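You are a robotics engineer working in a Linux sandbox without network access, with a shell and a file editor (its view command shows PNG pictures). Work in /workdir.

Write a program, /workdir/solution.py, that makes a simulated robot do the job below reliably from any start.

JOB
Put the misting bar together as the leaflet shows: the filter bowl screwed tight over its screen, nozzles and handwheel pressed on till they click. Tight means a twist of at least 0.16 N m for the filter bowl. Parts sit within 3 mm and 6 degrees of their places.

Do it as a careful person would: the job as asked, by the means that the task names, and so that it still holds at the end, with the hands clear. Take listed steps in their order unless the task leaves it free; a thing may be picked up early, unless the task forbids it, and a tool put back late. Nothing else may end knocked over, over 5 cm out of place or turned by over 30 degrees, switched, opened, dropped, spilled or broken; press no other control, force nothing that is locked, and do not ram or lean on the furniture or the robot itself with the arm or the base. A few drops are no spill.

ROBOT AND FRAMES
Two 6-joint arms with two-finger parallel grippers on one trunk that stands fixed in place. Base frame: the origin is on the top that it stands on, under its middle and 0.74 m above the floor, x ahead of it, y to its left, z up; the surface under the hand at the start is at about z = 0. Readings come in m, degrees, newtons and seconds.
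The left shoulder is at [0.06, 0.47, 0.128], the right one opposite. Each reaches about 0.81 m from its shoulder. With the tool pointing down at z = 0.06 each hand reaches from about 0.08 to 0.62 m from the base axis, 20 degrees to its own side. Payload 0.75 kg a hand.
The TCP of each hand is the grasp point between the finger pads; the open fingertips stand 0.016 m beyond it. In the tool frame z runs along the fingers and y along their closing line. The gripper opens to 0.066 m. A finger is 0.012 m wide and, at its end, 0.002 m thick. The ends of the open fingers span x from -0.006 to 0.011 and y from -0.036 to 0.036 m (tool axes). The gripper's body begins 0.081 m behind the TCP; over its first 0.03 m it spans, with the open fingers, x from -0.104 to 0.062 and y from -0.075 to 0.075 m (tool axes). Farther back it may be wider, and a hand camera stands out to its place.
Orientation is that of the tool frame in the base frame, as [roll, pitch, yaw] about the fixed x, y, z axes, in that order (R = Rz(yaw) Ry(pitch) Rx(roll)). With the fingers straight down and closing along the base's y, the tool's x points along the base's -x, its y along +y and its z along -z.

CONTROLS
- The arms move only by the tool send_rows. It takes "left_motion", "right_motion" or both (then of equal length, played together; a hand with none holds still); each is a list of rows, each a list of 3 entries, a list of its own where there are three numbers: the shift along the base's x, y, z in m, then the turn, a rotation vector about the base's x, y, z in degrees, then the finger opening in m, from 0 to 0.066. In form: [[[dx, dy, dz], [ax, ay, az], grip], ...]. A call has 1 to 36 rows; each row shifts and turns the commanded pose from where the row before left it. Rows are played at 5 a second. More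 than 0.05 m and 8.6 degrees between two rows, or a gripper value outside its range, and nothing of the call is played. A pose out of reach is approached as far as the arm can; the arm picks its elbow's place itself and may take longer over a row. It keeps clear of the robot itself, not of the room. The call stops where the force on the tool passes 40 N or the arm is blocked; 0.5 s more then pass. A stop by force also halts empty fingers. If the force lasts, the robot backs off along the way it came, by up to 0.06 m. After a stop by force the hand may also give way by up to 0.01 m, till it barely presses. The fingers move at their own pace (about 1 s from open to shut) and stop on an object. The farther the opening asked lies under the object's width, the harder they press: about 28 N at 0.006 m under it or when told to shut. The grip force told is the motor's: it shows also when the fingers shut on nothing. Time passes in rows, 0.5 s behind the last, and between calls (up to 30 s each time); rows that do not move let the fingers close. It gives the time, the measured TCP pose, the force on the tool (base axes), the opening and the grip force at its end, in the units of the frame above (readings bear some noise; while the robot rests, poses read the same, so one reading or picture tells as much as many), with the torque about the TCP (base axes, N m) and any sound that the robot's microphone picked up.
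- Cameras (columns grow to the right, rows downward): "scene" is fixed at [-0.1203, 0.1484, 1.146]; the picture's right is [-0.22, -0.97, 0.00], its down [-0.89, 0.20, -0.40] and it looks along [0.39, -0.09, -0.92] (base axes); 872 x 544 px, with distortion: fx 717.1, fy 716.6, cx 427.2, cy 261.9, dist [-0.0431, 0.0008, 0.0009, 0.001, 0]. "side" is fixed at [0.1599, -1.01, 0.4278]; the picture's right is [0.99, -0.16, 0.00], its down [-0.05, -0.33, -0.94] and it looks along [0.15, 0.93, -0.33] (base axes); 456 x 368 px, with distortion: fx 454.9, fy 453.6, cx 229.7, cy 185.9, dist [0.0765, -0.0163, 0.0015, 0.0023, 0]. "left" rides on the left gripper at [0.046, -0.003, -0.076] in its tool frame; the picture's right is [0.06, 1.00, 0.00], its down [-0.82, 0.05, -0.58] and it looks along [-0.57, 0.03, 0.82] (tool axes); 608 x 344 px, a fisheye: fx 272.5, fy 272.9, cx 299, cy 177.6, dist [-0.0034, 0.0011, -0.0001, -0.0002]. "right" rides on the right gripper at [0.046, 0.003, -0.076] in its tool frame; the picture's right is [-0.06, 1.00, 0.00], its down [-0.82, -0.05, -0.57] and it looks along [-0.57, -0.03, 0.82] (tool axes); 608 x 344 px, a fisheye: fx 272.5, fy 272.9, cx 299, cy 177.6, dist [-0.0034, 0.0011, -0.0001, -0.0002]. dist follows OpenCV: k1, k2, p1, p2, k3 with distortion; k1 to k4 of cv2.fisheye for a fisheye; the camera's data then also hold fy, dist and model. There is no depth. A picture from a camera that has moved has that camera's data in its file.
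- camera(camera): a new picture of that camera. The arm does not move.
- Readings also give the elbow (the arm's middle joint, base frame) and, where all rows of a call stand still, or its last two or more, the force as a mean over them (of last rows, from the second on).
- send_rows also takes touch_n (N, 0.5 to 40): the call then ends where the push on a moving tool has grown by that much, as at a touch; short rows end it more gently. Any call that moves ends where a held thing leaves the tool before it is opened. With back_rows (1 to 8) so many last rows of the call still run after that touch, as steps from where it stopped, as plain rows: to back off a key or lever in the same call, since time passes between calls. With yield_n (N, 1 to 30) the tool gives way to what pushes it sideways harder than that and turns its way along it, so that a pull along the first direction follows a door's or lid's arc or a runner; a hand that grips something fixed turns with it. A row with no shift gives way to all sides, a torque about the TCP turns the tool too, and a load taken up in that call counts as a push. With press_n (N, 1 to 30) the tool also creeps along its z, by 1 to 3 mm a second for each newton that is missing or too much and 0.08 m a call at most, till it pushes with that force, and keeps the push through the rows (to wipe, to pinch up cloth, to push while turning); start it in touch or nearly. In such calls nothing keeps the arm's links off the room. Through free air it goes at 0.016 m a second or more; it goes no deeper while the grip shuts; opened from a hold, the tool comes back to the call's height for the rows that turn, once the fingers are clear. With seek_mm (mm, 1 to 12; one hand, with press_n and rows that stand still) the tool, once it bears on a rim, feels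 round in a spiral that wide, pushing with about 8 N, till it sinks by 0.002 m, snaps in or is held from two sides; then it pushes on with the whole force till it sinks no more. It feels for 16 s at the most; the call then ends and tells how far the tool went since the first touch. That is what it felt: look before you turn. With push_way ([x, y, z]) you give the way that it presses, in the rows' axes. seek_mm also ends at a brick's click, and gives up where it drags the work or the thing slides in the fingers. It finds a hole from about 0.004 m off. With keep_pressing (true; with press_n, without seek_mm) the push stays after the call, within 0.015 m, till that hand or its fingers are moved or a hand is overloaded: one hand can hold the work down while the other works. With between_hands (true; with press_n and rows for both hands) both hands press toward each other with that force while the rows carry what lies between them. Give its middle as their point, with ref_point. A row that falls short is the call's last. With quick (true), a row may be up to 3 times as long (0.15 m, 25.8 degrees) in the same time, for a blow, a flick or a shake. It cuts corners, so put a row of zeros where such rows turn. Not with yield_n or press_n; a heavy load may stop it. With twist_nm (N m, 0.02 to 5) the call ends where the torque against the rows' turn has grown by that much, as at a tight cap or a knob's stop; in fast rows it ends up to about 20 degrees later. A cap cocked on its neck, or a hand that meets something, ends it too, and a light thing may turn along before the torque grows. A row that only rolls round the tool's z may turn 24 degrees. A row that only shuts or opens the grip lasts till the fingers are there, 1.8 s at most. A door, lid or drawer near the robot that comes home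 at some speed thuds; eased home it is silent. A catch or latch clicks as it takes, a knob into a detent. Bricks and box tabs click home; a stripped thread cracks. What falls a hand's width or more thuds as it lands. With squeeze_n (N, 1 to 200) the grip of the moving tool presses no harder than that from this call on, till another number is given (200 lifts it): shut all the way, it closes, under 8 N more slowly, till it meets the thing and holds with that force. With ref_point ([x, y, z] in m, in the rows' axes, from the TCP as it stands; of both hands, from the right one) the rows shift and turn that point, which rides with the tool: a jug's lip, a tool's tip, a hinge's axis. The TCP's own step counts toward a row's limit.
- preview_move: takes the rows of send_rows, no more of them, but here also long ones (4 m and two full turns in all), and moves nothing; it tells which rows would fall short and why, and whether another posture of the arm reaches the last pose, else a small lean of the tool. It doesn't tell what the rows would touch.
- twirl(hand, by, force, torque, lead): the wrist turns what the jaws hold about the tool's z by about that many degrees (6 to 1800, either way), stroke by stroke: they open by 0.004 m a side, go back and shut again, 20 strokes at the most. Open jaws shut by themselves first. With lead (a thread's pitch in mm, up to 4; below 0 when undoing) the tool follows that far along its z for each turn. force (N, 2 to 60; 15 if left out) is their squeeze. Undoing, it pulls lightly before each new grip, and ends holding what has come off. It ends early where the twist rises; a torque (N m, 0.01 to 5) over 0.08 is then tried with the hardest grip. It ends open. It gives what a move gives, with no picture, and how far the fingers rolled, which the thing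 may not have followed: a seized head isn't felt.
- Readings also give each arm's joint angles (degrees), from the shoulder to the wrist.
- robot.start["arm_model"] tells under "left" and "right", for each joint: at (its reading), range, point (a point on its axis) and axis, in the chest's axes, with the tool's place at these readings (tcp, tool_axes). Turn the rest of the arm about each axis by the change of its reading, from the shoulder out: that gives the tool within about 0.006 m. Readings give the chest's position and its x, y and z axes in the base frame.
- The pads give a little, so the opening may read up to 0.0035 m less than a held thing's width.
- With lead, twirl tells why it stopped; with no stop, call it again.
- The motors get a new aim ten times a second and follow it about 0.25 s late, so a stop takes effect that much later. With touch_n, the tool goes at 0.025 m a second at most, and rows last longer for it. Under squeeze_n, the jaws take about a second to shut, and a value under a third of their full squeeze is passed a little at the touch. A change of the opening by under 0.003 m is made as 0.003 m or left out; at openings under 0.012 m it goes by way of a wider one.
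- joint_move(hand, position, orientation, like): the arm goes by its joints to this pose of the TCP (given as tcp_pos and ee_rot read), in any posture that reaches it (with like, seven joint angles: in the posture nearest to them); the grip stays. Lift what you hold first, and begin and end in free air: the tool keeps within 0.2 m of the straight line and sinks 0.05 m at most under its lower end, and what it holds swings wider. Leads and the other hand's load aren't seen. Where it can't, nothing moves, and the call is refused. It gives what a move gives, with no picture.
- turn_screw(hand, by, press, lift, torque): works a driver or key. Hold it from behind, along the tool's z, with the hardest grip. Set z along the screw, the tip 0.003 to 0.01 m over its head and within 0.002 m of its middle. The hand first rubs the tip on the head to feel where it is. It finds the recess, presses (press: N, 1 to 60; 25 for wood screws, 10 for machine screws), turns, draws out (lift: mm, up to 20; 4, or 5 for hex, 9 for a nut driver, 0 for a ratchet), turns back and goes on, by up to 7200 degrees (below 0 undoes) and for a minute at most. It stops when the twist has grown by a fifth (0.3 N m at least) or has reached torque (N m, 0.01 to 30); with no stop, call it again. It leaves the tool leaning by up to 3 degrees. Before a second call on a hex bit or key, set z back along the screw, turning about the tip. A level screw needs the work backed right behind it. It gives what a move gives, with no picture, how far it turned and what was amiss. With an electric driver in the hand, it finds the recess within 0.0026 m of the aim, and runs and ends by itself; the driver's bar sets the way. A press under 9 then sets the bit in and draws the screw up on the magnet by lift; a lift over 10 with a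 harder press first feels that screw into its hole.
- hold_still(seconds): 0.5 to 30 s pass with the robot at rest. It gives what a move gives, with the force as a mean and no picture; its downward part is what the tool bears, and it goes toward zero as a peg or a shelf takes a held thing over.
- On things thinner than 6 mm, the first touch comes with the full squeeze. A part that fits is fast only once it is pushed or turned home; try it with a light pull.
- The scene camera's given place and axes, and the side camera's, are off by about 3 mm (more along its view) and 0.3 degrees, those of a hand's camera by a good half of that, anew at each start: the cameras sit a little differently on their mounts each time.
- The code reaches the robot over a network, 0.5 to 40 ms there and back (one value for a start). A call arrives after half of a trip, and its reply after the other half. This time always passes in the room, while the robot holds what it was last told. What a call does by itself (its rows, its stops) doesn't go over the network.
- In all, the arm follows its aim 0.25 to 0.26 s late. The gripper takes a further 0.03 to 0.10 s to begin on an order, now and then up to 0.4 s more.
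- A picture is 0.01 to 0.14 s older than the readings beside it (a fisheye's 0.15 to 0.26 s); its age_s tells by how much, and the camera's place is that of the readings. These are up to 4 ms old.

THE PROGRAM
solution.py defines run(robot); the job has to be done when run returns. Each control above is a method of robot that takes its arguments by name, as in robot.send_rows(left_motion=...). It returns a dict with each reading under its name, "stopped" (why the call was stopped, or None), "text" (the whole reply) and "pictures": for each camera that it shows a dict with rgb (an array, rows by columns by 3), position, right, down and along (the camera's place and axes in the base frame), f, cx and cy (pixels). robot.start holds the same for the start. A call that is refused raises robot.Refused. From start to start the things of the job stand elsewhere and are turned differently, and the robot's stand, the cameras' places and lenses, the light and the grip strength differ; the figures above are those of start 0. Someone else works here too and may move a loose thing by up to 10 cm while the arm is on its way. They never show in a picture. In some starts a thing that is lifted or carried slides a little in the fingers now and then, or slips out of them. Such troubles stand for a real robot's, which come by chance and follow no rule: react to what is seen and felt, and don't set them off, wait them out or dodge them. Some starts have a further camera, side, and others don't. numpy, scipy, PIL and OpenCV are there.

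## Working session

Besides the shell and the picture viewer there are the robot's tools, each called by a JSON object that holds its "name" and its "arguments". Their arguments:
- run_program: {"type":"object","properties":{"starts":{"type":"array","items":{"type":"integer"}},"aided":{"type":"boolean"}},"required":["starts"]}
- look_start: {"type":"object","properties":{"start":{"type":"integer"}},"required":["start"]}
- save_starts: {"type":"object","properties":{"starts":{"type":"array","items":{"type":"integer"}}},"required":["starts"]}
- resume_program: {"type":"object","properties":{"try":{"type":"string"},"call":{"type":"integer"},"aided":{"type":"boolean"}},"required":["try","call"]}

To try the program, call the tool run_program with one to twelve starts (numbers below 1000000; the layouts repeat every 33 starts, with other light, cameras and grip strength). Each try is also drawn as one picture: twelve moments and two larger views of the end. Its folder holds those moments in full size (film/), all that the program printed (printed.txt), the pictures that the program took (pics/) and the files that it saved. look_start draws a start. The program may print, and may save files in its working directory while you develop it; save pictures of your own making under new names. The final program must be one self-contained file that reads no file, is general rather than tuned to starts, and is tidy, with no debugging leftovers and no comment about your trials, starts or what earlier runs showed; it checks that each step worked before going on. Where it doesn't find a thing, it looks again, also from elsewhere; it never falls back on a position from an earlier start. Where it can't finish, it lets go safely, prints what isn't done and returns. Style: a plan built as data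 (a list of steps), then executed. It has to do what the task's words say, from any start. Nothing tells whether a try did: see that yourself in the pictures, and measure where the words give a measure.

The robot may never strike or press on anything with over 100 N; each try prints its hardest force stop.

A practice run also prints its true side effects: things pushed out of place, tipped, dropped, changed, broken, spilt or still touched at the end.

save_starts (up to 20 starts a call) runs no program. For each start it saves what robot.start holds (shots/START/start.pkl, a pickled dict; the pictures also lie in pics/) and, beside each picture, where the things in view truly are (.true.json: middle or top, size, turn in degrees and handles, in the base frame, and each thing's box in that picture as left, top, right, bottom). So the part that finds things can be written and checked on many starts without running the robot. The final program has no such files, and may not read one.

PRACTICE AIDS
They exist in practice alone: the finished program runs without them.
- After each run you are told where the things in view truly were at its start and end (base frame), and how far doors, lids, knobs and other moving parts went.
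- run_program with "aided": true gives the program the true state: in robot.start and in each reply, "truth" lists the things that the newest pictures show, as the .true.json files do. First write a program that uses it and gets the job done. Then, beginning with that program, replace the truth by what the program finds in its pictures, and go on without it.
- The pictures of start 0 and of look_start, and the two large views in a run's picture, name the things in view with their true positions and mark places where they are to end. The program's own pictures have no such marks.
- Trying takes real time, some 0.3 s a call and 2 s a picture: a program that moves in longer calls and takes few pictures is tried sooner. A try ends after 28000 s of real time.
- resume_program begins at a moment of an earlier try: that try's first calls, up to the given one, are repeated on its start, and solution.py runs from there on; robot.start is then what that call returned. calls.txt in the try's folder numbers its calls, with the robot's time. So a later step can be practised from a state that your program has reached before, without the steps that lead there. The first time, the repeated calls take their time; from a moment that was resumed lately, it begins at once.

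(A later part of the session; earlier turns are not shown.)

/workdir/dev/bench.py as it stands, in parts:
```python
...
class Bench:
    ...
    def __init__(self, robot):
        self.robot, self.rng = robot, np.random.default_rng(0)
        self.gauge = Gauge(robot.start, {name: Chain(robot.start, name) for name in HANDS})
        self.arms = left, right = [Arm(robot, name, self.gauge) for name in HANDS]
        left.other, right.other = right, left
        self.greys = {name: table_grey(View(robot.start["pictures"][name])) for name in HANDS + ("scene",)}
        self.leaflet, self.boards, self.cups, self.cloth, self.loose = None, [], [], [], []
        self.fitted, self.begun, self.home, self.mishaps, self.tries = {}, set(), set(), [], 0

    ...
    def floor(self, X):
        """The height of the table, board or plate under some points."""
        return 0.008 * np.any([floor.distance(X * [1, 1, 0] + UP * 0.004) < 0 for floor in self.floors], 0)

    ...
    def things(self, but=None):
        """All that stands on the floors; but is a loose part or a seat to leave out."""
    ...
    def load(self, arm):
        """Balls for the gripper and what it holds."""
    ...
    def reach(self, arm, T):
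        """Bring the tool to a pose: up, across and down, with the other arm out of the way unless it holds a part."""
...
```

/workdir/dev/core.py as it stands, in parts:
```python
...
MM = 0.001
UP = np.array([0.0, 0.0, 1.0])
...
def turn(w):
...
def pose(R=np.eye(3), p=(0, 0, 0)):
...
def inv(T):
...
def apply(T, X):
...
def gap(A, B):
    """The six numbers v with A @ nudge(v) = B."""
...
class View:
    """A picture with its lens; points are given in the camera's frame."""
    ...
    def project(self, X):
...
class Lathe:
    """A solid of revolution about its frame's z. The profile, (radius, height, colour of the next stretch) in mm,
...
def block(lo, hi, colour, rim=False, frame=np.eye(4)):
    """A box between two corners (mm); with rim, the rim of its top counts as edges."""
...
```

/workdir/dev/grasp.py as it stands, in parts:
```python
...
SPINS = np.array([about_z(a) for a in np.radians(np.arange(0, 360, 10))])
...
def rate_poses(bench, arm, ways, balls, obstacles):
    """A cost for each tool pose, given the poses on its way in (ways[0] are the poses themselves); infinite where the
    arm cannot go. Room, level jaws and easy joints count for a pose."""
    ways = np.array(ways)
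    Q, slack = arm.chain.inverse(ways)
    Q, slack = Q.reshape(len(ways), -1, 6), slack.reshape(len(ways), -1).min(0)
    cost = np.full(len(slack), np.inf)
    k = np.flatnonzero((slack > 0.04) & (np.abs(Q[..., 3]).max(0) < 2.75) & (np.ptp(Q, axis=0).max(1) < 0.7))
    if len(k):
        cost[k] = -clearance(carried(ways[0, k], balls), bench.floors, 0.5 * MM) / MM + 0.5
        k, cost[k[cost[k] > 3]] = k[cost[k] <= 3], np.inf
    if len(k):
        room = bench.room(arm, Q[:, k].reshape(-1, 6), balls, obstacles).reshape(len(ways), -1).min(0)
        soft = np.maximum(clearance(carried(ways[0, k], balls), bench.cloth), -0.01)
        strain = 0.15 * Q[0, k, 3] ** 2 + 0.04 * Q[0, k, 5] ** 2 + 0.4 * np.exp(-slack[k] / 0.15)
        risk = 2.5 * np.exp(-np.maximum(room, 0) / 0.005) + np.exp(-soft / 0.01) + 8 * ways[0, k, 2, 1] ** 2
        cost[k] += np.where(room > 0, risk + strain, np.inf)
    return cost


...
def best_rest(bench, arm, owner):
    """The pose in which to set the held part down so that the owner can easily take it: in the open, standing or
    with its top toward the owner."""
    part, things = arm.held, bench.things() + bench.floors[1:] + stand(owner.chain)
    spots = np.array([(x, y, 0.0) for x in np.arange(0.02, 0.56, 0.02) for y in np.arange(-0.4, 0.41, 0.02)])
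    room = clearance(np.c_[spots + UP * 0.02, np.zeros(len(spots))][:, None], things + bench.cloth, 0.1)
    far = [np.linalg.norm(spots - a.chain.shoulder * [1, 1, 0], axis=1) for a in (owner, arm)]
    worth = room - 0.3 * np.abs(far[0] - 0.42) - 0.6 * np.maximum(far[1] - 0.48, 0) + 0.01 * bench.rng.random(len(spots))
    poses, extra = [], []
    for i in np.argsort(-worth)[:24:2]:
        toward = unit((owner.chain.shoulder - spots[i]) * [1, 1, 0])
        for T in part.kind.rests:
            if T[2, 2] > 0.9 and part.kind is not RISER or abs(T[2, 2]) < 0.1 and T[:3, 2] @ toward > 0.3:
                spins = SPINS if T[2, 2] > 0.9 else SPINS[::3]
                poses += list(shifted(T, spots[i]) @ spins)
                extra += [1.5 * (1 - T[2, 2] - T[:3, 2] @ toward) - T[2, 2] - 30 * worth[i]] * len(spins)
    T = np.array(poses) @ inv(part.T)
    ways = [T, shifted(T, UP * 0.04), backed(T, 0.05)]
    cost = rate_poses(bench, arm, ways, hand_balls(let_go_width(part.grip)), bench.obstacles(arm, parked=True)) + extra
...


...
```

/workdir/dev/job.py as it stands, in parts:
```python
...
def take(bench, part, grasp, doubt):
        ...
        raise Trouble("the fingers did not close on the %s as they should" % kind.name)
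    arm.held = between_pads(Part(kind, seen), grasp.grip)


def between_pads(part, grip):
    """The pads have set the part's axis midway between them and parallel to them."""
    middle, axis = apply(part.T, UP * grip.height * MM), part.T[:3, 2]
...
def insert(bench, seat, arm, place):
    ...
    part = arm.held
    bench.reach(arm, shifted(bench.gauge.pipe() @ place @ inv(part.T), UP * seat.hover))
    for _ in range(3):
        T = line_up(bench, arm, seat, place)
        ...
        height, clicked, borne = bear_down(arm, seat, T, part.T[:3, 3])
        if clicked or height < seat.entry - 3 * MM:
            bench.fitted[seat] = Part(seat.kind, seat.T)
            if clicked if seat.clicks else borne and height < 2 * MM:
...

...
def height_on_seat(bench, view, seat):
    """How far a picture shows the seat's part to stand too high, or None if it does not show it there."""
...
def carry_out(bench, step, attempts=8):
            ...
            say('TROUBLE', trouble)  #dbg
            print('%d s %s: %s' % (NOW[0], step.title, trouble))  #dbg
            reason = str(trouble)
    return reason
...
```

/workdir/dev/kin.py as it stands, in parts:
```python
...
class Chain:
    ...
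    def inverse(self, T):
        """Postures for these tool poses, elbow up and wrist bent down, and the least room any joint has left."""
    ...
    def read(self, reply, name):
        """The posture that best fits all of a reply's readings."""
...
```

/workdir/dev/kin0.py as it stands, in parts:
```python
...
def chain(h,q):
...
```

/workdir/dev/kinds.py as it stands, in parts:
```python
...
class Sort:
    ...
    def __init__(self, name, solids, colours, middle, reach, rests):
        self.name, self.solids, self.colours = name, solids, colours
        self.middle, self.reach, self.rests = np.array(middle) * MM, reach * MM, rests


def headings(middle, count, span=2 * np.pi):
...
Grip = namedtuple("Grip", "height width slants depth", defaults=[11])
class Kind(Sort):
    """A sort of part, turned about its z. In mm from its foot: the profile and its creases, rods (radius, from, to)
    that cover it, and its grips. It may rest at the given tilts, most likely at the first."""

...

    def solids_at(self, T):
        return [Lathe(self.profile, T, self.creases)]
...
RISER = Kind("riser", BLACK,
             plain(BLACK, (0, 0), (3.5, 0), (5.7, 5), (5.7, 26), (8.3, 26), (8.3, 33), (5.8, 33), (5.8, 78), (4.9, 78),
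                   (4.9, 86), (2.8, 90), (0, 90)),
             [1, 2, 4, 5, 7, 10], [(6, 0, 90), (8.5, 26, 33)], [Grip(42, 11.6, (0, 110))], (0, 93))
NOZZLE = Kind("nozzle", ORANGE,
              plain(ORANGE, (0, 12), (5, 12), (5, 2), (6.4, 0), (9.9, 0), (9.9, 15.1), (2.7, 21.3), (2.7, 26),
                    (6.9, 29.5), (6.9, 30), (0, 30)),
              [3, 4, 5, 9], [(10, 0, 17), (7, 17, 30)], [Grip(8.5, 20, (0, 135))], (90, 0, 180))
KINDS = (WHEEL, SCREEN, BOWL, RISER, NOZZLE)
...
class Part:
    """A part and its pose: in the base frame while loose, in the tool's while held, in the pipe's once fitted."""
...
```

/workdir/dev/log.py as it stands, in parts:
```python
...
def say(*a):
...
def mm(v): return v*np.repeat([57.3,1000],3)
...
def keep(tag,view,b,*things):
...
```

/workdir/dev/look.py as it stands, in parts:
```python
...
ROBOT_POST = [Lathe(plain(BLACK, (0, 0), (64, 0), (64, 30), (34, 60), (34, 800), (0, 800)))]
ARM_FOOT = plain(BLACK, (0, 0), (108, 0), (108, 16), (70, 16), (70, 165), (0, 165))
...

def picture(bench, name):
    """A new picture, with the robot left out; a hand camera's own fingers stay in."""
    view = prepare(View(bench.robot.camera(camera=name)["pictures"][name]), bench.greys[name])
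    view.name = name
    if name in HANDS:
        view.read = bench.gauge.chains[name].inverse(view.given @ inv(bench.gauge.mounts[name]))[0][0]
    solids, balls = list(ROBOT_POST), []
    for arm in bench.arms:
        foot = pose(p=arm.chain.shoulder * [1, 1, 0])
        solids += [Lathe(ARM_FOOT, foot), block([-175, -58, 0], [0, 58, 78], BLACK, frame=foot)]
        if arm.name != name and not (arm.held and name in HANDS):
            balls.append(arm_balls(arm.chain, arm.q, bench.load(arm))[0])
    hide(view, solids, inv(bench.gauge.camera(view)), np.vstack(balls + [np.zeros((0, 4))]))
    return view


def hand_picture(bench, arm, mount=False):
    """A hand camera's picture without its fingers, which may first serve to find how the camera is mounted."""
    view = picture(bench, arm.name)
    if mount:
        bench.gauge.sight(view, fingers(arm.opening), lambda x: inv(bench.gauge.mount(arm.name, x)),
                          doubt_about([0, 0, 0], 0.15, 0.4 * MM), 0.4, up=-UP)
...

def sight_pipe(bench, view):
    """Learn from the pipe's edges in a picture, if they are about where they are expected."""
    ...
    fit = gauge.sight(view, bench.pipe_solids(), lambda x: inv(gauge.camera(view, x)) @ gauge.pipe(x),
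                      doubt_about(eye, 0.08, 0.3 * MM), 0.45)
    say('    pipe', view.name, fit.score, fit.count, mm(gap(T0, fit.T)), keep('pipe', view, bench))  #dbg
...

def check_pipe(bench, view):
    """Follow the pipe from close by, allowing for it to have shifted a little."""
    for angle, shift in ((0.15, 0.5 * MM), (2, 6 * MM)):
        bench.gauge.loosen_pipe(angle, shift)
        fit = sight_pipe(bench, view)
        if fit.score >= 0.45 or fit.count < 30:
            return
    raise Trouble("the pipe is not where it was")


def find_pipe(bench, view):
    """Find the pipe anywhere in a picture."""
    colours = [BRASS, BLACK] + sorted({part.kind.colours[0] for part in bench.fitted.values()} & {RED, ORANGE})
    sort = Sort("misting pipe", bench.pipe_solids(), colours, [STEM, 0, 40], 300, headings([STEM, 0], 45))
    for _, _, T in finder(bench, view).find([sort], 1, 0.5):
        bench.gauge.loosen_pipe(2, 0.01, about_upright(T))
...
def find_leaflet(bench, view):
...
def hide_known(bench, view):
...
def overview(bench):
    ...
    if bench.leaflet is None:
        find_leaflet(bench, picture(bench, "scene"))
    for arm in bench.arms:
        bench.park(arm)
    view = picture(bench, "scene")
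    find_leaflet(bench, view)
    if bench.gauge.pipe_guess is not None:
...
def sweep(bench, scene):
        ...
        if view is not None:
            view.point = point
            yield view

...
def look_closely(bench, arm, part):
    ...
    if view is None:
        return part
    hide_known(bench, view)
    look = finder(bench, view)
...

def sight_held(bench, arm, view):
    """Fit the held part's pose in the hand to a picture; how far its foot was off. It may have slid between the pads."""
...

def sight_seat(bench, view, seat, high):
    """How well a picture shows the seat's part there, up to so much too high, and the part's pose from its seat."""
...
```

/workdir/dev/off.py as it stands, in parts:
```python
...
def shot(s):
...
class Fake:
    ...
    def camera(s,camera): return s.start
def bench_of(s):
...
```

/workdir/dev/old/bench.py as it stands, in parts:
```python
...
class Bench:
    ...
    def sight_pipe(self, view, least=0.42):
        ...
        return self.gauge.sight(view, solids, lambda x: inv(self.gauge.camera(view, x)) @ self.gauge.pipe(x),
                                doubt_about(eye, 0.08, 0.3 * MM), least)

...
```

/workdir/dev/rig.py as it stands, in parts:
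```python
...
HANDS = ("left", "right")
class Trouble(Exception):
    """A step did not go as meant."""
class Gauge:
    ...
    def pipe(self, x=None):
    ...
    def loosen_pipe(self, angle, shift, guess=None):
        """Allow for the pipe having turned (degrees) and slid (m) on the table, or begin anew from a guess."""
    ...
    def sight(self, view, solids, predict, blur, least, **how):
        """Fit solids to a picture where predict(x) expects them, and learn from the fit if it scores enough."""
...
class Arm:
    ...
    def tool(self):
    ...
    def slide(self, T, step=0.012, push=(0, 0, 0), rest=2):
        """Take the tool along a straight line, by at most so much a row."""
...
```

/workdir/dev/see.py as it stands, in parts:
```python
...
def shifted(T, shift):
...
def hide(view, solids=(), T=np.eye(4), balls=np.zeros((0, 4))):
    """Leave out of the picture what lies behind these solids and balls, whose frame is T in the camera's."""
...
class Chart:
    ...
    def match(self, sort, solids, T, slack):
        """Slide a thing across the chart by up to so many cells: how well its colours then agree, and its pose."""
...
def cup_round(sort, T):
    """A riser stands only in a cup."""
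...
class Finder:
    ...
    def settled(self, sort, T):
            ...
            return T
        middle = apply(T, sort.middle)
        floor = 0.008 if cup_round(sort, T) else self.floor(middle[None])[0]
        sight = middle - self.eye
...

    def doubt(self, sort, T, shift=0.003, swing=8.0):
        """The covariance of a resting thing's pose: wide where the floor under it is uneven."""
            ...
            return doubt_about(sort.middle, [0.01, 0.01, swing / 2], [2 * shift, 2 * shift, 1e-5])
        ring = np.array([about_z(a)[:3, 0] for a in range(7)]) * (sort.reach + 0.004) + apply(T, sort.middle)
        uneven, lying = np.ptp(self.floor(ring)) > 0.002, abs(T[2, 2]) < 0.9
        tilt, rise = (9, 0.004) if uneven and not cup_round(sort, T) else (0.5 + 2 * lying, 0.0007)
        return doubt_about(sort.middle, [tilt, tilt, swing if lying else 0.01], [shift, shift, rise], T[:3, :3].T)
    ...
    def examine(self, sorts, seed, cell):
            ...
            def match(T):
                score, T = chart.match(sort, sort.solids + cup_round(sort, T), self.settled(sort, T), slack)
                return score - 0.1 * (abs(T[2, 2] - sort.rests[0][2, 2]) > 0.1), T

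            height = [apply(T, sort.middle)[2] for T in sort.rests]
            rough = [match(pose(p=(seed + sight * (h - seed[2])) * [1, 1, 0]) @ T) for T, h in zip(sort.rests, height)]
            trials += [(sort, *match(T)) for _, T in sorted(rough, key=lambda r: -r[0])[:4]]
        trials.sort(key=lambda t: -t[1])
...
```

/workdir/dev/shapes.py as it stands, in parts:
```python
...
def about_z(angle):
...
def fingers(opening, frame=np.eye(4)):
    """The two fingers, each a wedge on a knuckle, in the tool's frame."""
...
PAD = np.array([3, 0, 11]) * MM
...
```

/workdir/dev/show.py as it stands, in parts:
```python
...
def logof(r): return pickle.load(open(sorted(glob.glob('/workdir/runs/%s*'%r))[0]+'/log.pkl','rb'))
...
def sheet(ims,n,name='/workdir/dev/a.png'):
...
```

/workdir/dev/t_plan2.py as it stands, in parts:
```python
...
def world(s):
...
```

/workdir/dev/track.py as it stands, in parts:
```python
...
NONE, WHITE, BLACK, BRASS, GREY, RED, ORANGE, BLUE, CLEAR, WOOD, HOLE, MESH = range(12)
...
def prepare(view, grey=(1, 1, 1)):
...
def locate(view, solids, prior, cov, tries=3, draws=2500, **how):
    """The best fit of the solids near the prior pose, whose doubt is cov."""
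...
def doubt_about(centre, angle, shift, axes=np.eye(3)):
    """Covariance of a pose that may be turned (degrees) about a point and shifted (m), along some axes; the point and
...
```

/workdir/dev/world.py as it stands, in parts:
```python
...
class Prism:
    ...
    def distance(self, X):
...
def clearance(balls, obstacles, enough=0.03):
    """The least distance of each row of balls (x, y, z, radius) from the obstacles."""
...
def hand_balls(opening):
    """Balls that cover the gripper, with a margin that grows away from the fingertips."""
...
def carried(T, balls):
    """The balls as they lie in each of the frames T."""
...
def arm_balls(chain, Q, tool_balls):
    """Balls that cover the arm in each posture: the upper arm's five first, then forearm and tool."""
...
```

View /workdir/dev/a.png

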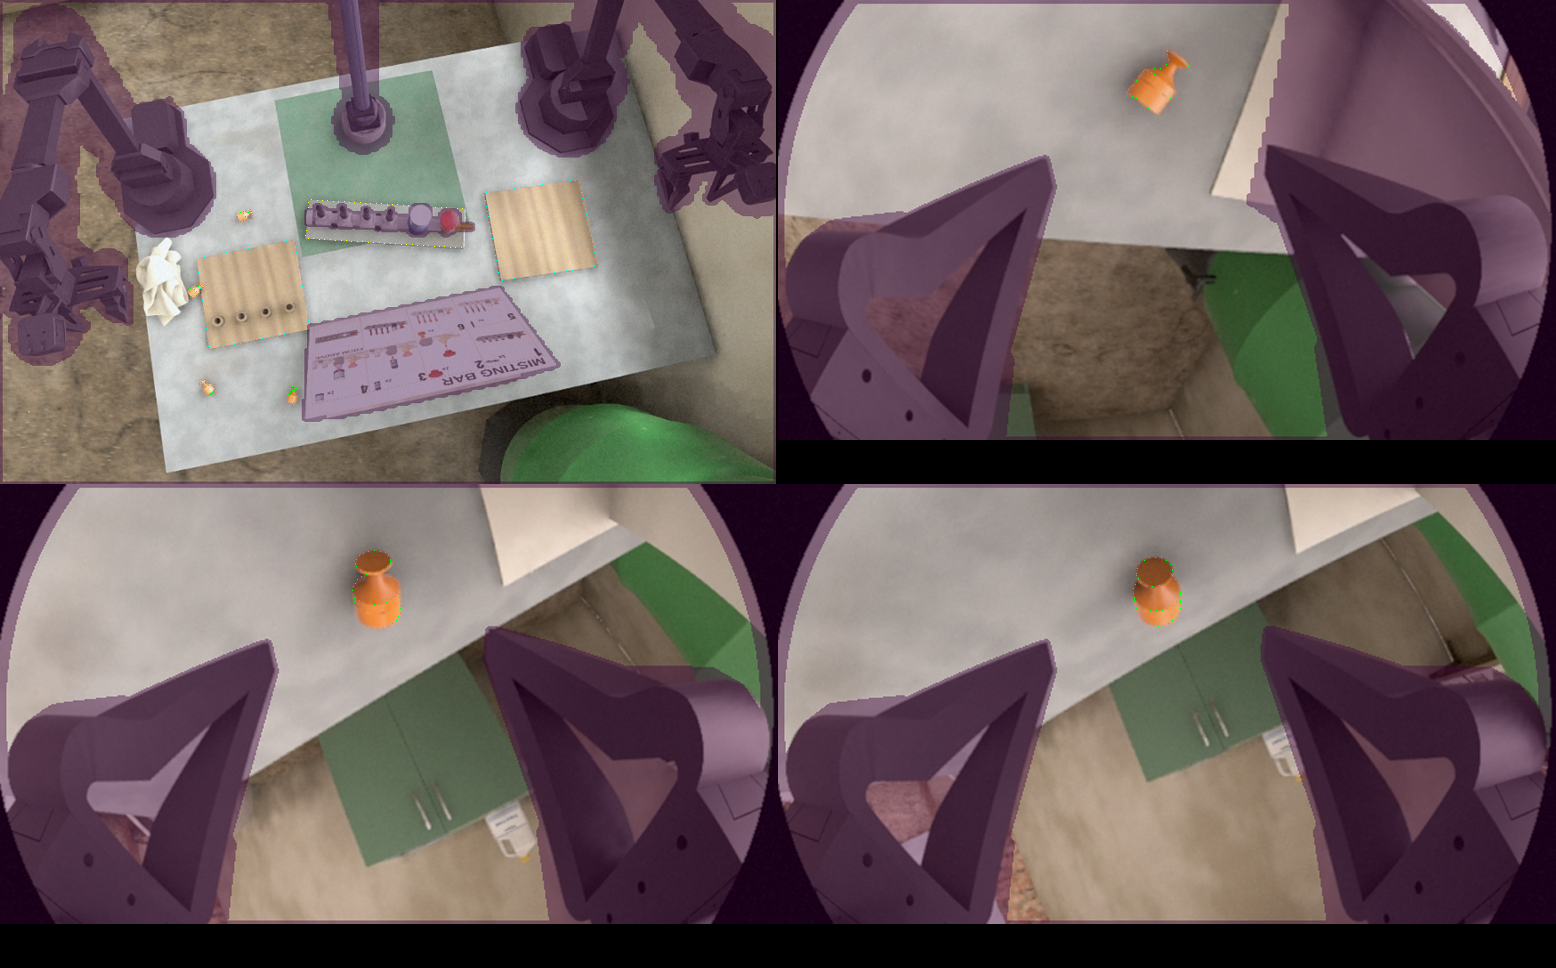

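```bash
cd /workdir/dev && cat off.py; python3 - <<'E'
from show import *
import json
s=pickle.load(open('/workdir/shots/3/start.pkl','rb'))
t=json.load(open(glob.glob('/workdir/shots/3/pics/*scene*.true.json')[0]))
for x in (t['things'] if isinstance(t,dict) and 'things' in t else t):
    if 'leaf' in str(x)[:80]: print(x)
E
sed -n 1,28p ../runs/020_start3/out.txt | cut -c1-150 | head -5; ls ../runs/020_start3/film
```

```text
from job import *
import job, log, json, glob, sys
def shot(s):
    st=pickle.load(open(f'/workdir/shots/{s}/start.pkl','rb'))
    tr=json.load(open(glob.glob(f'/workdir/shots/{s}/pics/*scene.true.json')[0]))
    return st,(tr if isinstance(tr,list) else tr['things'])
class Fake:
    class Refused(Exception): pass
    def __init__(s,st): s.start=st
    def camera(s,camera): return s.start
def bench_of(s):
    st,tr=shot(s); b=Bench(Fake(st)); park=b.park; b.park=lambda a:None
    survey(b); return b,tr
def slant_of(G): return np.degrees(np.arctan2(-G[2,0],-G[2,2]))
   0 STEP look over the table 0 (real 0 s)
   7     pipe scene 0.83 257 [ 0.06  0.02 -0.    0.   -0.19 -1.16] #0
   7   stock scene #1
   7       dwheel [191.5 235.2  13.5] tilt 0 head 74 sc 0.86
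   7       screen [363.  270.1  37. ] tilt 0 head 118 sc 0.76
00_0s.png
01_48s.png
02_89s.png
03_148s.png
04_235s.png
05_382s.png
06_538s.png
07_682s.png
08_841s.png
09_970s.png
10_1071s.png
11_1204s.png
```

```bash
cd /workdir/dev && python3 - <<'E'
from off import *
from show import *
b,tr=bench_of(3)
print([ (x['name'],{k:v for k,v in x.items() if k not in('name','box')}) for x in tr if 'leaf' in x['name']]); print(b.leaflet[:3,3],np.degrees(np.arctan2(b.leaflet[1,0],b.leaflet[0,0])))
L=logof('020_start3'); arm=b.arms[1]
face=[t for t in b.things()][-8]
for i in (68,72):
    d=L[i]; tool=d['cam']@inv(d['mount']); P=d['things'][0][1]
    # grasp pose: move along z till PAD at grip height
    g=apply(inv(tool),apply(P,[0,0,.0085])); T=tool@pose(p=g-PAD); Q=arm.chain.inverse(T)[0]
    B=arm_balls(arm.chain,Q,hand_balls(.034))[0]
    dist=face.distance(B[:,:3])-B[:,3]
    print(i,np.degrees(Q)); 
    for k in np.argsort(dist)[:4]: print(k,dist[k]*1000,apply(inv(T),B[k,:3])*1000,B[k,3]*1000,'in leaflet',apply(inv(b.leaflet),B[k,:3])*1000)
    print('tool axes in leaflet',(inv(b.leaflet)@T).round(3))
E
```

```text
[]
[ 0.53  0.01 -0.  ] 0.053225187295457325
68 [[ 25.26  27.96  99.37 -27.29  20.39  75.77]]
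11 230.91333218400283 [   3.67  -14.47 -239.91] 60.0 in leaflet [-114.89 -306.37  209.2 ]
12 234.33296484430966 [  -0.      0.   -199.74] 60.0 in leaflet [ -84.06 -291.86  183.21]
10 243.77229468316335 [   7.34  -28.95 -280.08] 50.0 in leaflet [-145.72 -320.89  235.18]
28 250.62462332740958 [  -0.    0. -165.] 47.0 in leaflet [ -64.17 -288.63  154.91]
tool axes in leaflet [[-0.74  0.35  0.57  0.03]
 [ 0.49  0.87  0.09 -0.27]
 [-0.46  0.35 -0.81  0.02]
 [ 0.    0.    0.    1.  ]]
72 [[ 31.17  30.65 101.5  -77.67  26.   129.17]]
11 186.18937597908888 [ -11.86  -14.56 -238.26] 60.0 in leaflet [-136.73 -271.78  183.23]
12 187.34863463450395 [   0.     -0.   -199.74] 60.0 in leaflet [-109.53 -255.36  154.47]
10 202.40838390799559 [ -23.73  -29.13 -276.77] 50.0 in leaflet [-163.93 -288.2   211.99]
28 214.25688227305483 [   0.   -0. -165.] 47.0 in leaflet [ -83.89 -257.27  131.11]
tool axes in leaflet [[-0.56  0.37  0.74  0.04]
 [ 0.5   0.86 -0.06 -0.27]
 [-0.66  0.34 -0.67  0.02]
 [ 0.    0.    0.    1.  ]]
```

View /workdir/runs/020_start3/film/07_682s.png

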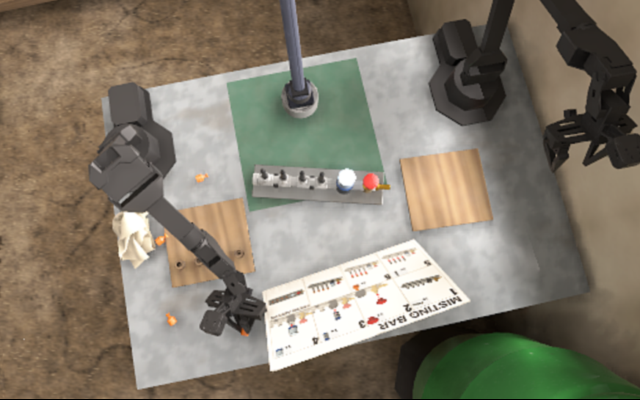

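```bash
cd /workdir/dev && python3 - <<'E'
s=open('grasp.py').read()
s=s.replace("""        cost[k] = -clearance(carried(ways[0, k], balls), bench.floors, 0.5 * MM) / MM + 0.5
        k, cost[k[cost[k] > 3]] = k[cost[k] <= 3], np.inf
""","""        graze = 0.5 - clearance(carried(ways[0, k], balls), bench.floors, 0.5 * MM) / MM
        k = k[graze < 3]
        cost[k] = graze[graze < 3]
""")
open('grasp.py','w').write(s)
E
cat t_plan.py t_plan2.py; time python3 t_plan2.py 2>&1 | tail -45 | cut -c1-250
```

```text
from off import *
out={}
for s in map(int,sys.argv[2:]):
    t0=time.time()
    try: b,tr=bench_of(s)
    except Exception: print(s,traceback.format_exc()[-300:]); continue
    t1=time.time(); line='%2d leaf %d boards %d cloth %d |'%(s,b.leaflet is not None,len(b.boards),len(b.cloth))
    for k in KINDS:
        T=[t for t in tr if k.name in t['name']]; P=[p for p in b.loose if p.kind is k]
        bad=[p for p in P if min([np.linalg.norm(p.middle-t['centre']) for t in T]+[9])>.015]
        line+=' %s %d/%d%s'%(k.name[-5:],len(P)-len(bad),len(T),' BAD%s'%[(p.middle.round(2).tolist(),round(p.score,2)) for p in bad] if bad else '')
    print(line,'%.0fs'%(t1-t0),flush=True)
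    out[s]=dict(x=b.gauge.x,guess=b.gauge.pipe_guess,leaflet=b.leaflet,boards=b.boards,cloth=b.cloth,loose=[(p.kind.name,p.T) for p in b.loose])
pickle.dump(out,open(sys.argv[1],'wb'))
from off import *
W={**pickle.load(open('w0.pkl','rb')),**pickle.load(open('w1.pkl','rb'))}
K={k.name:k for k in KINDS}
def world(s):
    st,tr=shot(s); b=Bench(Fake(st)); w=W[s]
    b.gauge.x=w['x']; b.gauge.pipe_guess=w['guess']; b.leaflet=w['leaflet']; b.boards=w['boards']; b.cloth=w['cloth']; b.loose=[Part(K[n],T) for n,T in w['loose']]
    return b
if __name__=='__main__':
  for s in map(int,sys.argv[1:]):
    if s not in W: continue
    b=world(s); line='%2d'%s; t0=time.time()
    for seat in [WHEEL_SEAT,SCREEN_SEAT,THREAD]+RISER_SEATS+NOZZLE_SEATS:
        P=[p for p in b.loose if p.kind is seat.kind]
        if P:
            p=P[0]
            try:
                g=best_grasp(b,p,seat); c=rate_seating(b,g.arm,seat,g.grip,g.G).min()
                line+=' %s%s%d:%.1f%s'%(seat.kind.name.split()[-1][0],g.arm.name[0].upper(),round(slant_of(g.G)),g.cost-min(c,DETOUR),'+%.1f'%c if c<DETOUR else '+DET')
            except Trouble: line+=' %s:NONE%s'%(seat.kind.name.split()[-1][0],p.middle.round(2))
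            b.loose.remove(p)
            if cup_round(p.kind,p.T): b.cups.append(rod(13,0,16,p.T))
        b.fitted[seat]=Part(seat.kind,seat.T)
    print(line,'%.0fs'%(time.time()-t0),flush=True)
real	0m0.375s
user	0m0.514s
sys	0m0.042s
```

```bash
cd /workdir/dev && export OMP_NUM_THREADS=1 OPENBLAS_NUM_THREADS=1; (python3 t_plan2.py $(seq 0 16) > p0.txt 2>&1 &) ; python3 t_plan2.py $(seq 17 32) > p1.txt 2>&1; sleep 15; cat p0.txt p1.txt | sed -E 's/ (h|s|b|r)[LR]-?[0-9]+:0\.[0-9]\+0\.[0-9]//g' | cut -c1-200
```

```text
 0 nR75:0.3+2.1 2s
 1 nR-90:0.7+2.1 nR-60:2.2+1.3 nR-60:0.4+1.2 nR-75:0.1+1.4 3s
 2 nR-75:0.3+1.5 nR-30:0.7+0.8 nR110:0.1+2.8 nR-75:0.5+1.4 3s
 3 nR-90:2.7+2.6 nR-45:0.6+1.0 nR-60:0.2+1.2 nR-60:1.1+1.2 3s
 4 nR90:0.1+2.5 nR-90:1.4+1.9 n:NONE[ 0.47 -0.32  0.01] nR-90:0.3+1.8 3s
 5 nR-45:0.7+1.1 nR-75:0.3+1.6 nR130:0.8+DET nR-90:1.1+1.8 3s
 7 nR-110:1.8+DET nR-45:0.5+1.0 nR-60:0.2+1.2 nR-75:0.6+1.4 3s
 9 nR-45:0.6+1.3 nR-60:0.3+1.3 nR-75:0.2+1.5 nR-45:0.4+1.0 3s
10 nR-60:0.2+1.3 nL-45:0.8+1.0 nR-90:0.2+1.8 2s
11 nR0:0.1+0.7 nR-45:0.3+1.0 nR-75:0.6+1.5 nR-90:1.2+1.8 3s
12 nR-75:0.4+1.5 nR-45:0.4+1.0 nR-75:1.7+1.4 nR60:0.1+1.6 3s
13 nR-60:0.6+1.4 nR-60:0.8+1.2 nR-45:0.6+1.0 nR75:0.6+1.9 2s
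14 nR-60:0.3+1.3 nR-45:0.5+1.0 nR-45:0.4+1.0 nR-90:0.7+1.8 3s
15 nL-45:0.2+1.0 nR-75:1.5+1.5 nR60:0.1+1.7 3s
17 nR75:0.2+2.1 nR-45:0.4+1.0 nR75:0.1+1.9 nR-60:0.4+1.2 2s
18 nR-90:0.2+2.0 nR-45:0.4+1.0 nR-90:1.3+1.8 nR-60:0.3+1.2 2s
19 nR-45:3.9+1.0 nR-60:0.3+1.2 nL-45:0.3+1.1 nR-45:2.3+1.0 3s
20 nR-60:0.3+1.2 nR-45:4.6+1.0 nR-45:0.6+1.0 nR-45:2.6+1.0 3s
21 nR-60:0.4+2.0 nR-75:0.5+1.6 nR-60:0.7+1.2 nR-60:0.4+1.2 3s
22 nR-75:0.2+1.6 nR-60:0.3+1.3 nR-75:0.1+1.5 nR-60:0.4+1.2 3s
24 nR-45:0.3+1.0 nR75:1.2+1.9 nR-75:0.9+1.4 nR-90:0.8+1.7 3s
25 nR-45:1.7+1.0 nR-75:0.2+1.5 nR-45:0.3+1.0 nR-75:1.5+1.4 3s
26 nR90:0.1+DET nR-60:0.4+1.3 nR-90:0.1+1.9 3s
27 nR-60:0.2+1.3 nR-90:1.7+1.8 nR-45:0.5+1.0 2s
28 nR-45:0.4+1.0 nR-90:0.1+1.9 2s
29 nR-60:0.3+1.2 nR-45:0.3+1.0 nR-75:0.3+1.5 nR90:1.1+2.2 3s
30 nR-90:0.3+1.9 nR-90:0.2+1.8 nR-45:0.5+1.0 nR-30:1.3+0.8 3s
31 nR-45:0.5+1.1 nR-75:0.2+1.5 nR-75:0.2+1.5 nR-45:1.4+1.0 3s
32 nR60:1.6+1.7 nR-90:2.0+1.8 nR-60:0.4+1.2 nR-45:3.1+1.0 3s
```

```bash
cd /workdir/dev && python3 - <<'E'
from t_plan2 import *
import show
ims=[]
for s in (1,4,15,18,19,20,25,32):
    st,tr=shot(s); b=world(s); v=View(st['pictures']['scene'])
    N=[t for t in tr if 'nozzle' in t['name']]
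    if s==1: print(N[0])
    im=cv2.resize(v.rgb[:,:,::-1],None,fx=2,fy=2,interpolation=cv2.INTER_CUBIC)
    c=v.project(apply(inv(v.given),np.array([.38,-.33,0])))*2; u,w=c.astype(int)
    im=np.pad(im,((300,300),(300,300),(0,0)))[w+300-195:w+300+195,u+300-195:u+300+195].copy(); cv2.putText(im,str(s),(4,18),0,.6,(0,255,255),2); ims.append(im)
    print(s,[(np.round(t['centre'],3).tolist(),t.get('tilt')) for t in N])
show.sheet(ims,4)
E
```

```text
{'name': 'orange mist nozzle', 'centre': [0.453, -0.25, 0.013], 'size': [0.02, 0.02, 0.03], 'yaw': -18.0, 'tilt': 115, 'foot_top_z': [-0.003, 0.029], 'box': [336, 181, 351, 191]}
1 [([0.453, -0.25, 0.013], 115), ([0.243, -0.268, 0.018], 90), ([0.404, -0.146, 0.01], 90), ([0.213, -0.417, 0.01], 92)]
4 [([0.13, -0.345, 0.01], 90), ([0.462, -0.318, 0.018], 90), ([0.342, -0.075, 0.01], 90), ([0.37, -0.174, 0.01], 90)]
15 [([0.195, -0.281, 0.01], 90), ([0.371, -0.146, 0.01], 90), ([0.451, -0.346, 0.012], 79), ([0.261, -0.318, 0.018], 90)]
18 [([0.4, -0.077, 0.01], 90), ([0.425, -0.217, 0.01], 90), ([0.39, -0.285, 0.018], 90), ([0.284, -0.275, 0.012], 79)]
19 [([0.555, -0.353, 0.01], 90), ([0.495, -0.235, 0.012], 79), ([0.433, -0.075, 0.01], 90), ([0.519, -0.344, 0.01], 90)]
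20 [([0.344, -0.229, 0.018], 90), ([0.433, -0.233, 0.018], 90), ([0.514, -0.371, 0.01], 90), ([0.346, -0.445, 0.01], 90)]
25 [([0.487, -0.397, 0.01], 92), ([0.177, -0.286, 0.01], 90), ([0.263, -0.414, 0.018], 90), ([0.379, -0.092, 0.01], 90)]
32 [([0.285, -0.298, 0.018], 90), ([0.247, -0.443, 0.015], 0), ([0.525, -0.258, 0.01], 90), ([0.134, -0.337, 0.01], 90)]
```

View /workdir/dev/a.png

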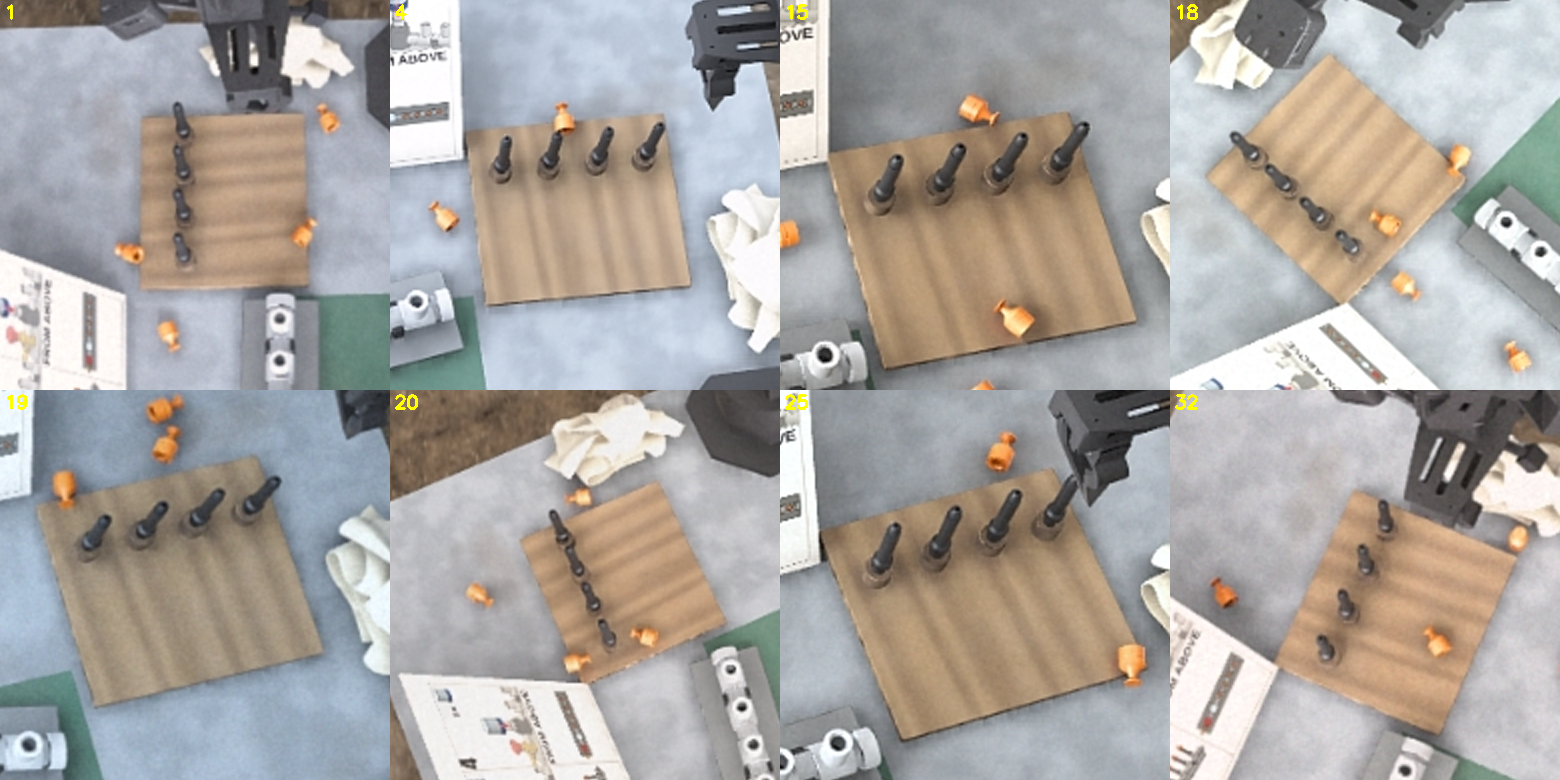

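```bash
cd /workdir/dev
python3 - <<'E'
import re
def sub(f,a,b,n=1):
    s=open(f).read(); assert s.count(a)>=1,(f,a); open(f,'w').write(s.replace(a,b) if n==0 else s.replace(a,b,n))
# kinds
sub('kinds.py','''        self.middle, self.reach, self.rests = np.array(middle) * MM, reach * MM, rests
''','''        self.middle, self.reach, self.rests, self.propped = np.array(middle) * MM, reach * MM, rests, []
''')
s=open('kinds.py').read()
a=s.index('    that cover it, and its grips.'); b=s.index('    def solids_at')
s=s[:a]+'''    that cover it, and its grips. It may rest at the given tilts, most likely at the first, or be propped up at others."""

    def __init__(self, name, colour, profile, creases, bulk, grips, tilts, propped=()):
        self.profile, self.creases, self.bulk, self.grips = profile, creases, bulk, grips
        body, = solids = self.solids_at(np.eye(4))
        self.length, self.radius = body.z.max(), body.r.max()
        super().__init__(name, solids, [colour], UP * self.length / 2 / MM, np.hypot(self.length / 2, self.radius) / MM, [])
        self.skin = np.vstack([apply(T, np.c_[body.r, 0 * body.r, body.z]) for T in headings([0, 0], 16)])
        self.rests, self.propped = ([T for tilt in some for T in self.resting(tilt)] for some in (tilts, propped))

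    def resting(self, tilt):
        """Poses on the table at this tilt, headed all ways."""
        R = turn([0, np.radians(tilt), 0])
        rest = pose(R, [-R[0] @ self.middle, 0, -(self.skin @ R[2]).min()])
        return [T @ rest for T in headings([0, 0], 18 if tilt % 180 else 1)]

'''+s[b:]
s=s.replace("[Grip(42, 11.6, (0, 110))], (0, 93))","[Grip(42, 11.6, (0, 110))], (0, 93), (85, 100))")
s=s.replace("[Grip(8.5, 20, (0, 135))], (90, 0, 180))","[Grip(8.5, 20, (0, 135))], (90, 0, 180), (79, 112))")
open('kinds.py','w').write(s)
# see
s=open('see.py').read()
a=s.index('        middle = apply(T, sort.middle)\n        floor = 0.008 if'); b=s.index('    def doubt(self')
s=s[:a]+'''        sight = apply(T, sort.middle) - self.eye
        for _ in range(2):
            X = apply(T, sort.skin)
            T = shifted(T, sight / sight[2] * ((0.008 if cup_round(sort, T) else self.floor(X)) - X[:, 2]).max())
        return T

    def uneven(self, sort, point):
        """Whether an edge of the floor runs under or beside a part at that point."""
        return np.ptp(self.floor(point + np.array([about_z(a)[:3, 0] for a in range(7)]) * (sort.reach + 0.004))) > 0.002

'''+s[b:]
s=s.replace('''        ring = np.array([about_z(a)[:3, 0] for a in range(7)]) * (sort.reach + 0.004) + apply(T, sort.middle)
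        uneven, lying = np.ptp(self.floor(ring)) > 0.002, abs(T[2, 2]) < 0.9
''','''        uneven, lying = self.uneven(sort, apply(T, sort.middle)), abs(T[2, 2]) < 0.9
''')
s=s.replace('''            height = [apply(T, sort.middle)[2] for T in sort.rests]
            rough = [match(pose(p=(seed + sight * (h - seed[2])) * [1, 1, 0]) @ T) for T, h in zip(sort.rests, height)]
''','''            rests = sort.rests + (sort.propped if self.uneven(sort, seed) else [])
            rough = [match(shifted(T, (seed + sight * (apply(T, sort.middle)[2] - seed[2])) * [1, 1, 0])) for T in rests]
''')
s=s.replace("return score - 0.1 * (abs(T[2, 2] - sort.rests[0][2, 2]) > 0.1), T","return score - 0.1 * min(abs(T[2, 2] - sort.rests[0][2, 2]), 1), T")
open('see.py','w').write(s)
sub('bench.py',"UP * 0.004) < 0 for floor in self.floors], 0)","UP * 0.004) < -MM for floor in self.floors], 0)")
# look
s=open('look.py').read()
a=s.index('def picture('); b=s.index('def hand_picture')
s=s[:a]+'''def picture(bench, name):
    view = prepare(View(bench.robot.camera(camera=name)["pictures"][name]), bench.greys[name])
    view.name = name
    if name in HANDS:
        view.read = bench.gauge.chains[name].inverse(view.given @ inv(bench.gauge.mounts[name]))[0][0]
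    return view


def without_robot(bench, view):
    """Leave the post, the arms' feet and the arms out of a picture."""
    solids, balls = list(ROBOT_POST), []
    for arm in bench.arms:
        foot = pose(p=arm.chain.shoulder * [1, 1, 0])
        solids += [Lathe(ARM_FOOT, foot), block([-175, -58, 0], [0, 58, 78], BLACK, frame=foot)]
        if arm.name != view.name:
            balls.append(arm_balls(arm.chain, arm.q, bench.load(arm))[0])
    hide(view, solids, inv(bench.gauge.camera(view)), np.vstack(balls))
    return view


'''+s[b:]
s=s.replace('''        find_leaflet(bench, picture(bench, "scene"))''','''        find_leaflet(bench, without_robot(bench, picture(bench, "scene")))''')
s=s.replace('''    view = picture(bench, "scene")
''','''    view = without_robot(bench, picture(bench, "scene"))
''')
s=s.replace('''            view.point = point
            yield view''','''            view.point = point
            yield without_robot(bench, view)''')
s=s.replace('''        return part
    hide_known(bench, view)''','''        return part
    hide_known(bench, without_robot(bench, view))''')
s=s.replace('''def sight_pipe(bench, view):''','''def sight_pipe(bench, view, least=0.45):''')
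s=s.replace("doubt_about(eye, 0.08, 0.3 * MM), 0.45)","doubt_about(eye, 0.08, 0.3 * MM), least)")
a=s.index('def check_pipe('); b=s.index('def find_pipe')
s=s[:a]+'''def check_pipe(bench, view):
    """Follow the pipe from close by; only if that explains the picture clearly better has it shifted."""
    gauge = bench.gauge
    gauge.loosen_pipe(0.15, 0.5 * MM)
    still = sight_pipe(bench, view, 0.33)
    if still.score < 0.45 and still.count >= 30:
        cov, least = gauge.cov.copy(), max(0.4, still.score + 0.12)
        gauge.loosen_pipe(2, 6 * MM)
        if sight_pipe(bench, view, least).score < least:
            gauge.cov = cov
            if still.score < 0.25:
                raise Trouble("the pipe is not where it was")


'''+s[b:]
a=s.index('def sight_held('); b=s.index('def sight_seat')
s=s[:a]+'''def fit_held(bench, arm, view, T, angles, shifts):
    """Fit the held part to a picture near the pose T in the hand, with doubts (degrees, mm) in the tool's axes."""
    mount, back = bench.gauge.mount(arm.name), inv(T)
    cov = doubt_about(apply(back, PAD), angles, np.array(shifts) * MM, back[:3, :3])
    fit = locate(view, arm.held.kind.solids, inv(mount) @ T, cov, up=(arm.tool @ T)[2, :3], others=fingers(arm.opening, back))
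    return fit.score, mount @ fit.T


def sight_held(bench, arm, view):
    """See whether the held part has slid between the pads, and where to."""
    part = arm.held
    still = fit_held(bench, arm, view, part.T, [0.5, 1.5, 1], [0.7, 0.3, 0.7])
    turned = [pose(p=PAD) @ pose(turn([0, np.radians(a), 0])) @ pose(p=-PAD) @ part.T for a in range(-45, 46, 15)]
    slid = max(((score - 0.1 * np.linalg.norm(gap(part.T, T) * [1, 1, 0, 20, 20, 20]), T)
                for score, T in (fit_held(bench, arm, view, T, [1, 6, 1], [3, 0.3, 4]) for T in turned)), key=lambda f: f[0])
    say('    held', [(round(float(f[0]), 2), mm(gap(pose(p=PAD), f[1] @ inv(part.T) @ pose(p=PAD))).round(1).tolist()) for f in (still, slid)], keep('held', view, bench, (part.kind, arm.tool @ part.T)))  #dbg
    if slid[0] > max(still[0] + 0.13, 0.35):
        part.T = slid[1]
        say('    SLID')  #dbg
    hide(view, part.kind.solids, inv(bench.gauge.mount(arm.name)) @ part.T)


'''+s[b:]
open('look.py','w').write(s)
# grasp
s=open('grasp.py').read()
a=s.index('        for T in part.kind.rests:\n'); b=s.index('    T = np.array(poses) @ inv(part.T)')
s=s[:a]+'''        for T in part.kind.rests + part.kind.resting(60) + part.kind.resting(45):
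            stands, lies = T[2, 2] > 0.9 and part.kind is not RISER, abs(T[2, 2]) < 0.1
            if stands or -0.1 < T[2, 2] < 0.9 and T[:3, 2] @ toward > 0.3:
                spins = SPINS if stands else SPINS[::3]
                unrest = -1 if stands else 1.5 * (1 - T[:3, 2] @ toward) + (0 if lies else 6 + 4 * T[2, 2])
                poses += list(shifted(T, spots[i]) @ spins)
                extra += [unrest - 30 * worth[i]] * len(spins)
'''+s[b:]
s=s.replace('''standing or
    with its top toward the owner."""''','''standing or
    lying with its top toward the owner; failing that, leaning low."""''')
open('grasp.py','w').write(s)
# job
s=open('job.py').read()
s=s.replace('''    arm.held = between_pads(Part(kind, seen), grasp.grip)
''','''    arm.held = between_pads(Part(kind, seen), grasp.grip)
    view = hand_picture(bench, arm)
    score, T = fit_held(bench, arm, view, arm.held.T, [0.5, 1.5, 1], [0.7, 0.3, 0.7])
    say('    ref', score, mm(gap(pose(p=PAD), T @ inv(arm.held.T) @ pose(p=PAD))), keep('ref', view, bench, (kind, arm.tool @ arm.held.T)))  #dbg
''')
s=s.replace('''    bench.reach(arm, shifted(bench.gauge.pipe() @ place @ inv(part.T), UP * seat.hover))
    for _ in range(3):''','''    hover = shifted(bench.gauge.pipe() @ place @ inv(part.T), UP * seat.hover)
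    bench.reach(arm, hover)
    if arm.chain.inverse(shifted(hover, UP * 0.025 + bench.gauge.pipe()[:3, 1] * 0.02))[1][0] > 0:  #dbg
        arm.slide(shifted(hover, UP * 0.025 + bench.gauge.pipe()[:3, 1] * 0.02))  #dbg
        keep('aside', hand_picture(bench, arm), bench, (part.kind, arm.tool @ part.T))  #dbg
        arm.slide(hover)  #dbg
    for _ in range(3):''')
s=s.replace('''        if clicked or height < seat.entry - 3 * MM:
''','''        entered = height < seat.entry - 3 * MM
        if entered and seat.clicks and not clicked:
            entered = height_on_seat(bench, hand_picture(bench, arm), seat) is not None
        if clicked or entered:
''')
s=s.replace("            print('%d s %s: %s' % (NOW[0], step.title, trouble))  #dbg\n","")
open('job.py','w').write(s)
E
grep -n "drop(" *.py | grep -v "^e\|^aid\|^tools" ; export OMP_NUM_THREADS=1 OPENBLAS_NUM_THREADS=1; (python3 t_plan.py w2.pkl 1 4 15 18 > p0.txt 2>&1 &) ; python3 t_plan.py w3.pkl 19 20 25 32; sleep 3; cat p0.txt; python3 - <<'E'
from off import *
W={**pickle.load(open('w2.pkl','rb')),**pickle.load(open('w3.pkl','rb'))}
for s,w in W.items():
    st,tr=shot(s); N=[t for t in tr if 'nozzle' in t['name']]; o=[]
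    for n,T in w['loose']:
        if n=='nozzle':
            m=apply(T,NOZZLE.middle); t=min(N,key=lambda t:np.linalg.norm(m-t['centre'])); o.append('z%.0f/%.0f t%.0f/%d'%(m[2]*1000,t['centre'][2]*1000,np.degrees(np.arccos(T[2,2])),t.get('tilt',0)))
    print(s,o)
E
```

```text
19 leaf 1 boards 2 cloth 21 | wheel 1/1 creen 1/1  bowl 1/1 riser 4/4 ozzle 4/4 10s
20 leaf 1 boards 2 cloth 77 | wheel 1/1 creen 1/1  bowl 1/1 riser 3/4 ozzle 4/4 9s
25 leaf 1 boards 2 cloth 26 | wheel 1/1 creen 1/1  bowl 1/1 riser 4/4 ozzle 3/4 BAD[([0.48, -0.39, 0.03], np.float64(0.75))] 14s
32 leaf 1 boards 2 cloth 47 | wheel 1/1 creen 1/1  bowl 1/1 riser 4/4 ozzle 4/4 13s
 1 leaf 1 boards 2 cloth 6 | wheel 1/1 creen 1/1  bowl 1/1 riser 4/4 ozzle 4/4 11s
 4 leaf 1 boards 2 cloth 124 | wheel 1/1 creen 1/1  bowl 1/1 riser 4/4 ozzle 4/4 12s
15 leaf 1 boards 2 cloth 31 | wheel 1/1 creen 1/1  bowl 1/1 riser 4/4 ozzle 3/4 13sTraceback (most recent call last):
  File "<stdin>", line 2, in <module>
FileNotFoundError: [Errno 2] No such file or directory: 'w2.pkl'
```

```bash
cd /workdir/dev && cat > t_noz.py <<'E'
from off import *
W={}
for f in sys.argv[1:]: W.update(pickle.load(open(f,'rb')))
for s,w in W.items():
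    st,tr=shot(s); N=[t for t in tr if 'nozzle' in t['name']]; o=[]
    for n,T in w['loose']:
        if n=='nozzle':
            m=apply(T,NOZZLE.middle); t=min(N,key=lambda t:np.linalg.norm(m-t['centre'])); o.append('z%.0f/%.0f t%.0f/%d'%(m[2]*1000,t['centre'][2]*1000,np.degrees(np.arccos(T[2,2])),t.get('tilt',0)))
    print(s,o)
E
sleep 5; python3 t_noz.py w2.pkl w3.pkl
```

```text
1 ['z14/13 t129/115', 'z10/10 t90/92', 'z18/18 t109/90', 'z10/10 t89/90']
4 ['z10/10 t90/90', 'z10/10 t88/90', 'z19/18 t84/90', 'z10/10 t90/90']
15 ['z10/10 t90/90', 'z14/12 t79/79', 'z21/18 t81/90']
18 ['z10/10 t89/90', 'z10/10 t90/90', 'z21/12 t106/79', 'z18/18 t90/90']
19 ['z10/10 t90/90', 'z10/10 t90/90', 'z10/10 t89/90', 'z14/12 t79/79']
20 ['z10/10 t90/90', 'z10/10 t90/90', 'z18/18 t90/90', 'z17/18 t82/90']
25 ['z10/10 t90/92', 'z10/10 t90/90', 'z25/10 t80/92', 'z18/18 t88/90']
32 ['z10/10 t90/90', 'z10/10 t90/90', 'z18/18 t90/90', 'z15/15 t88/0']
```

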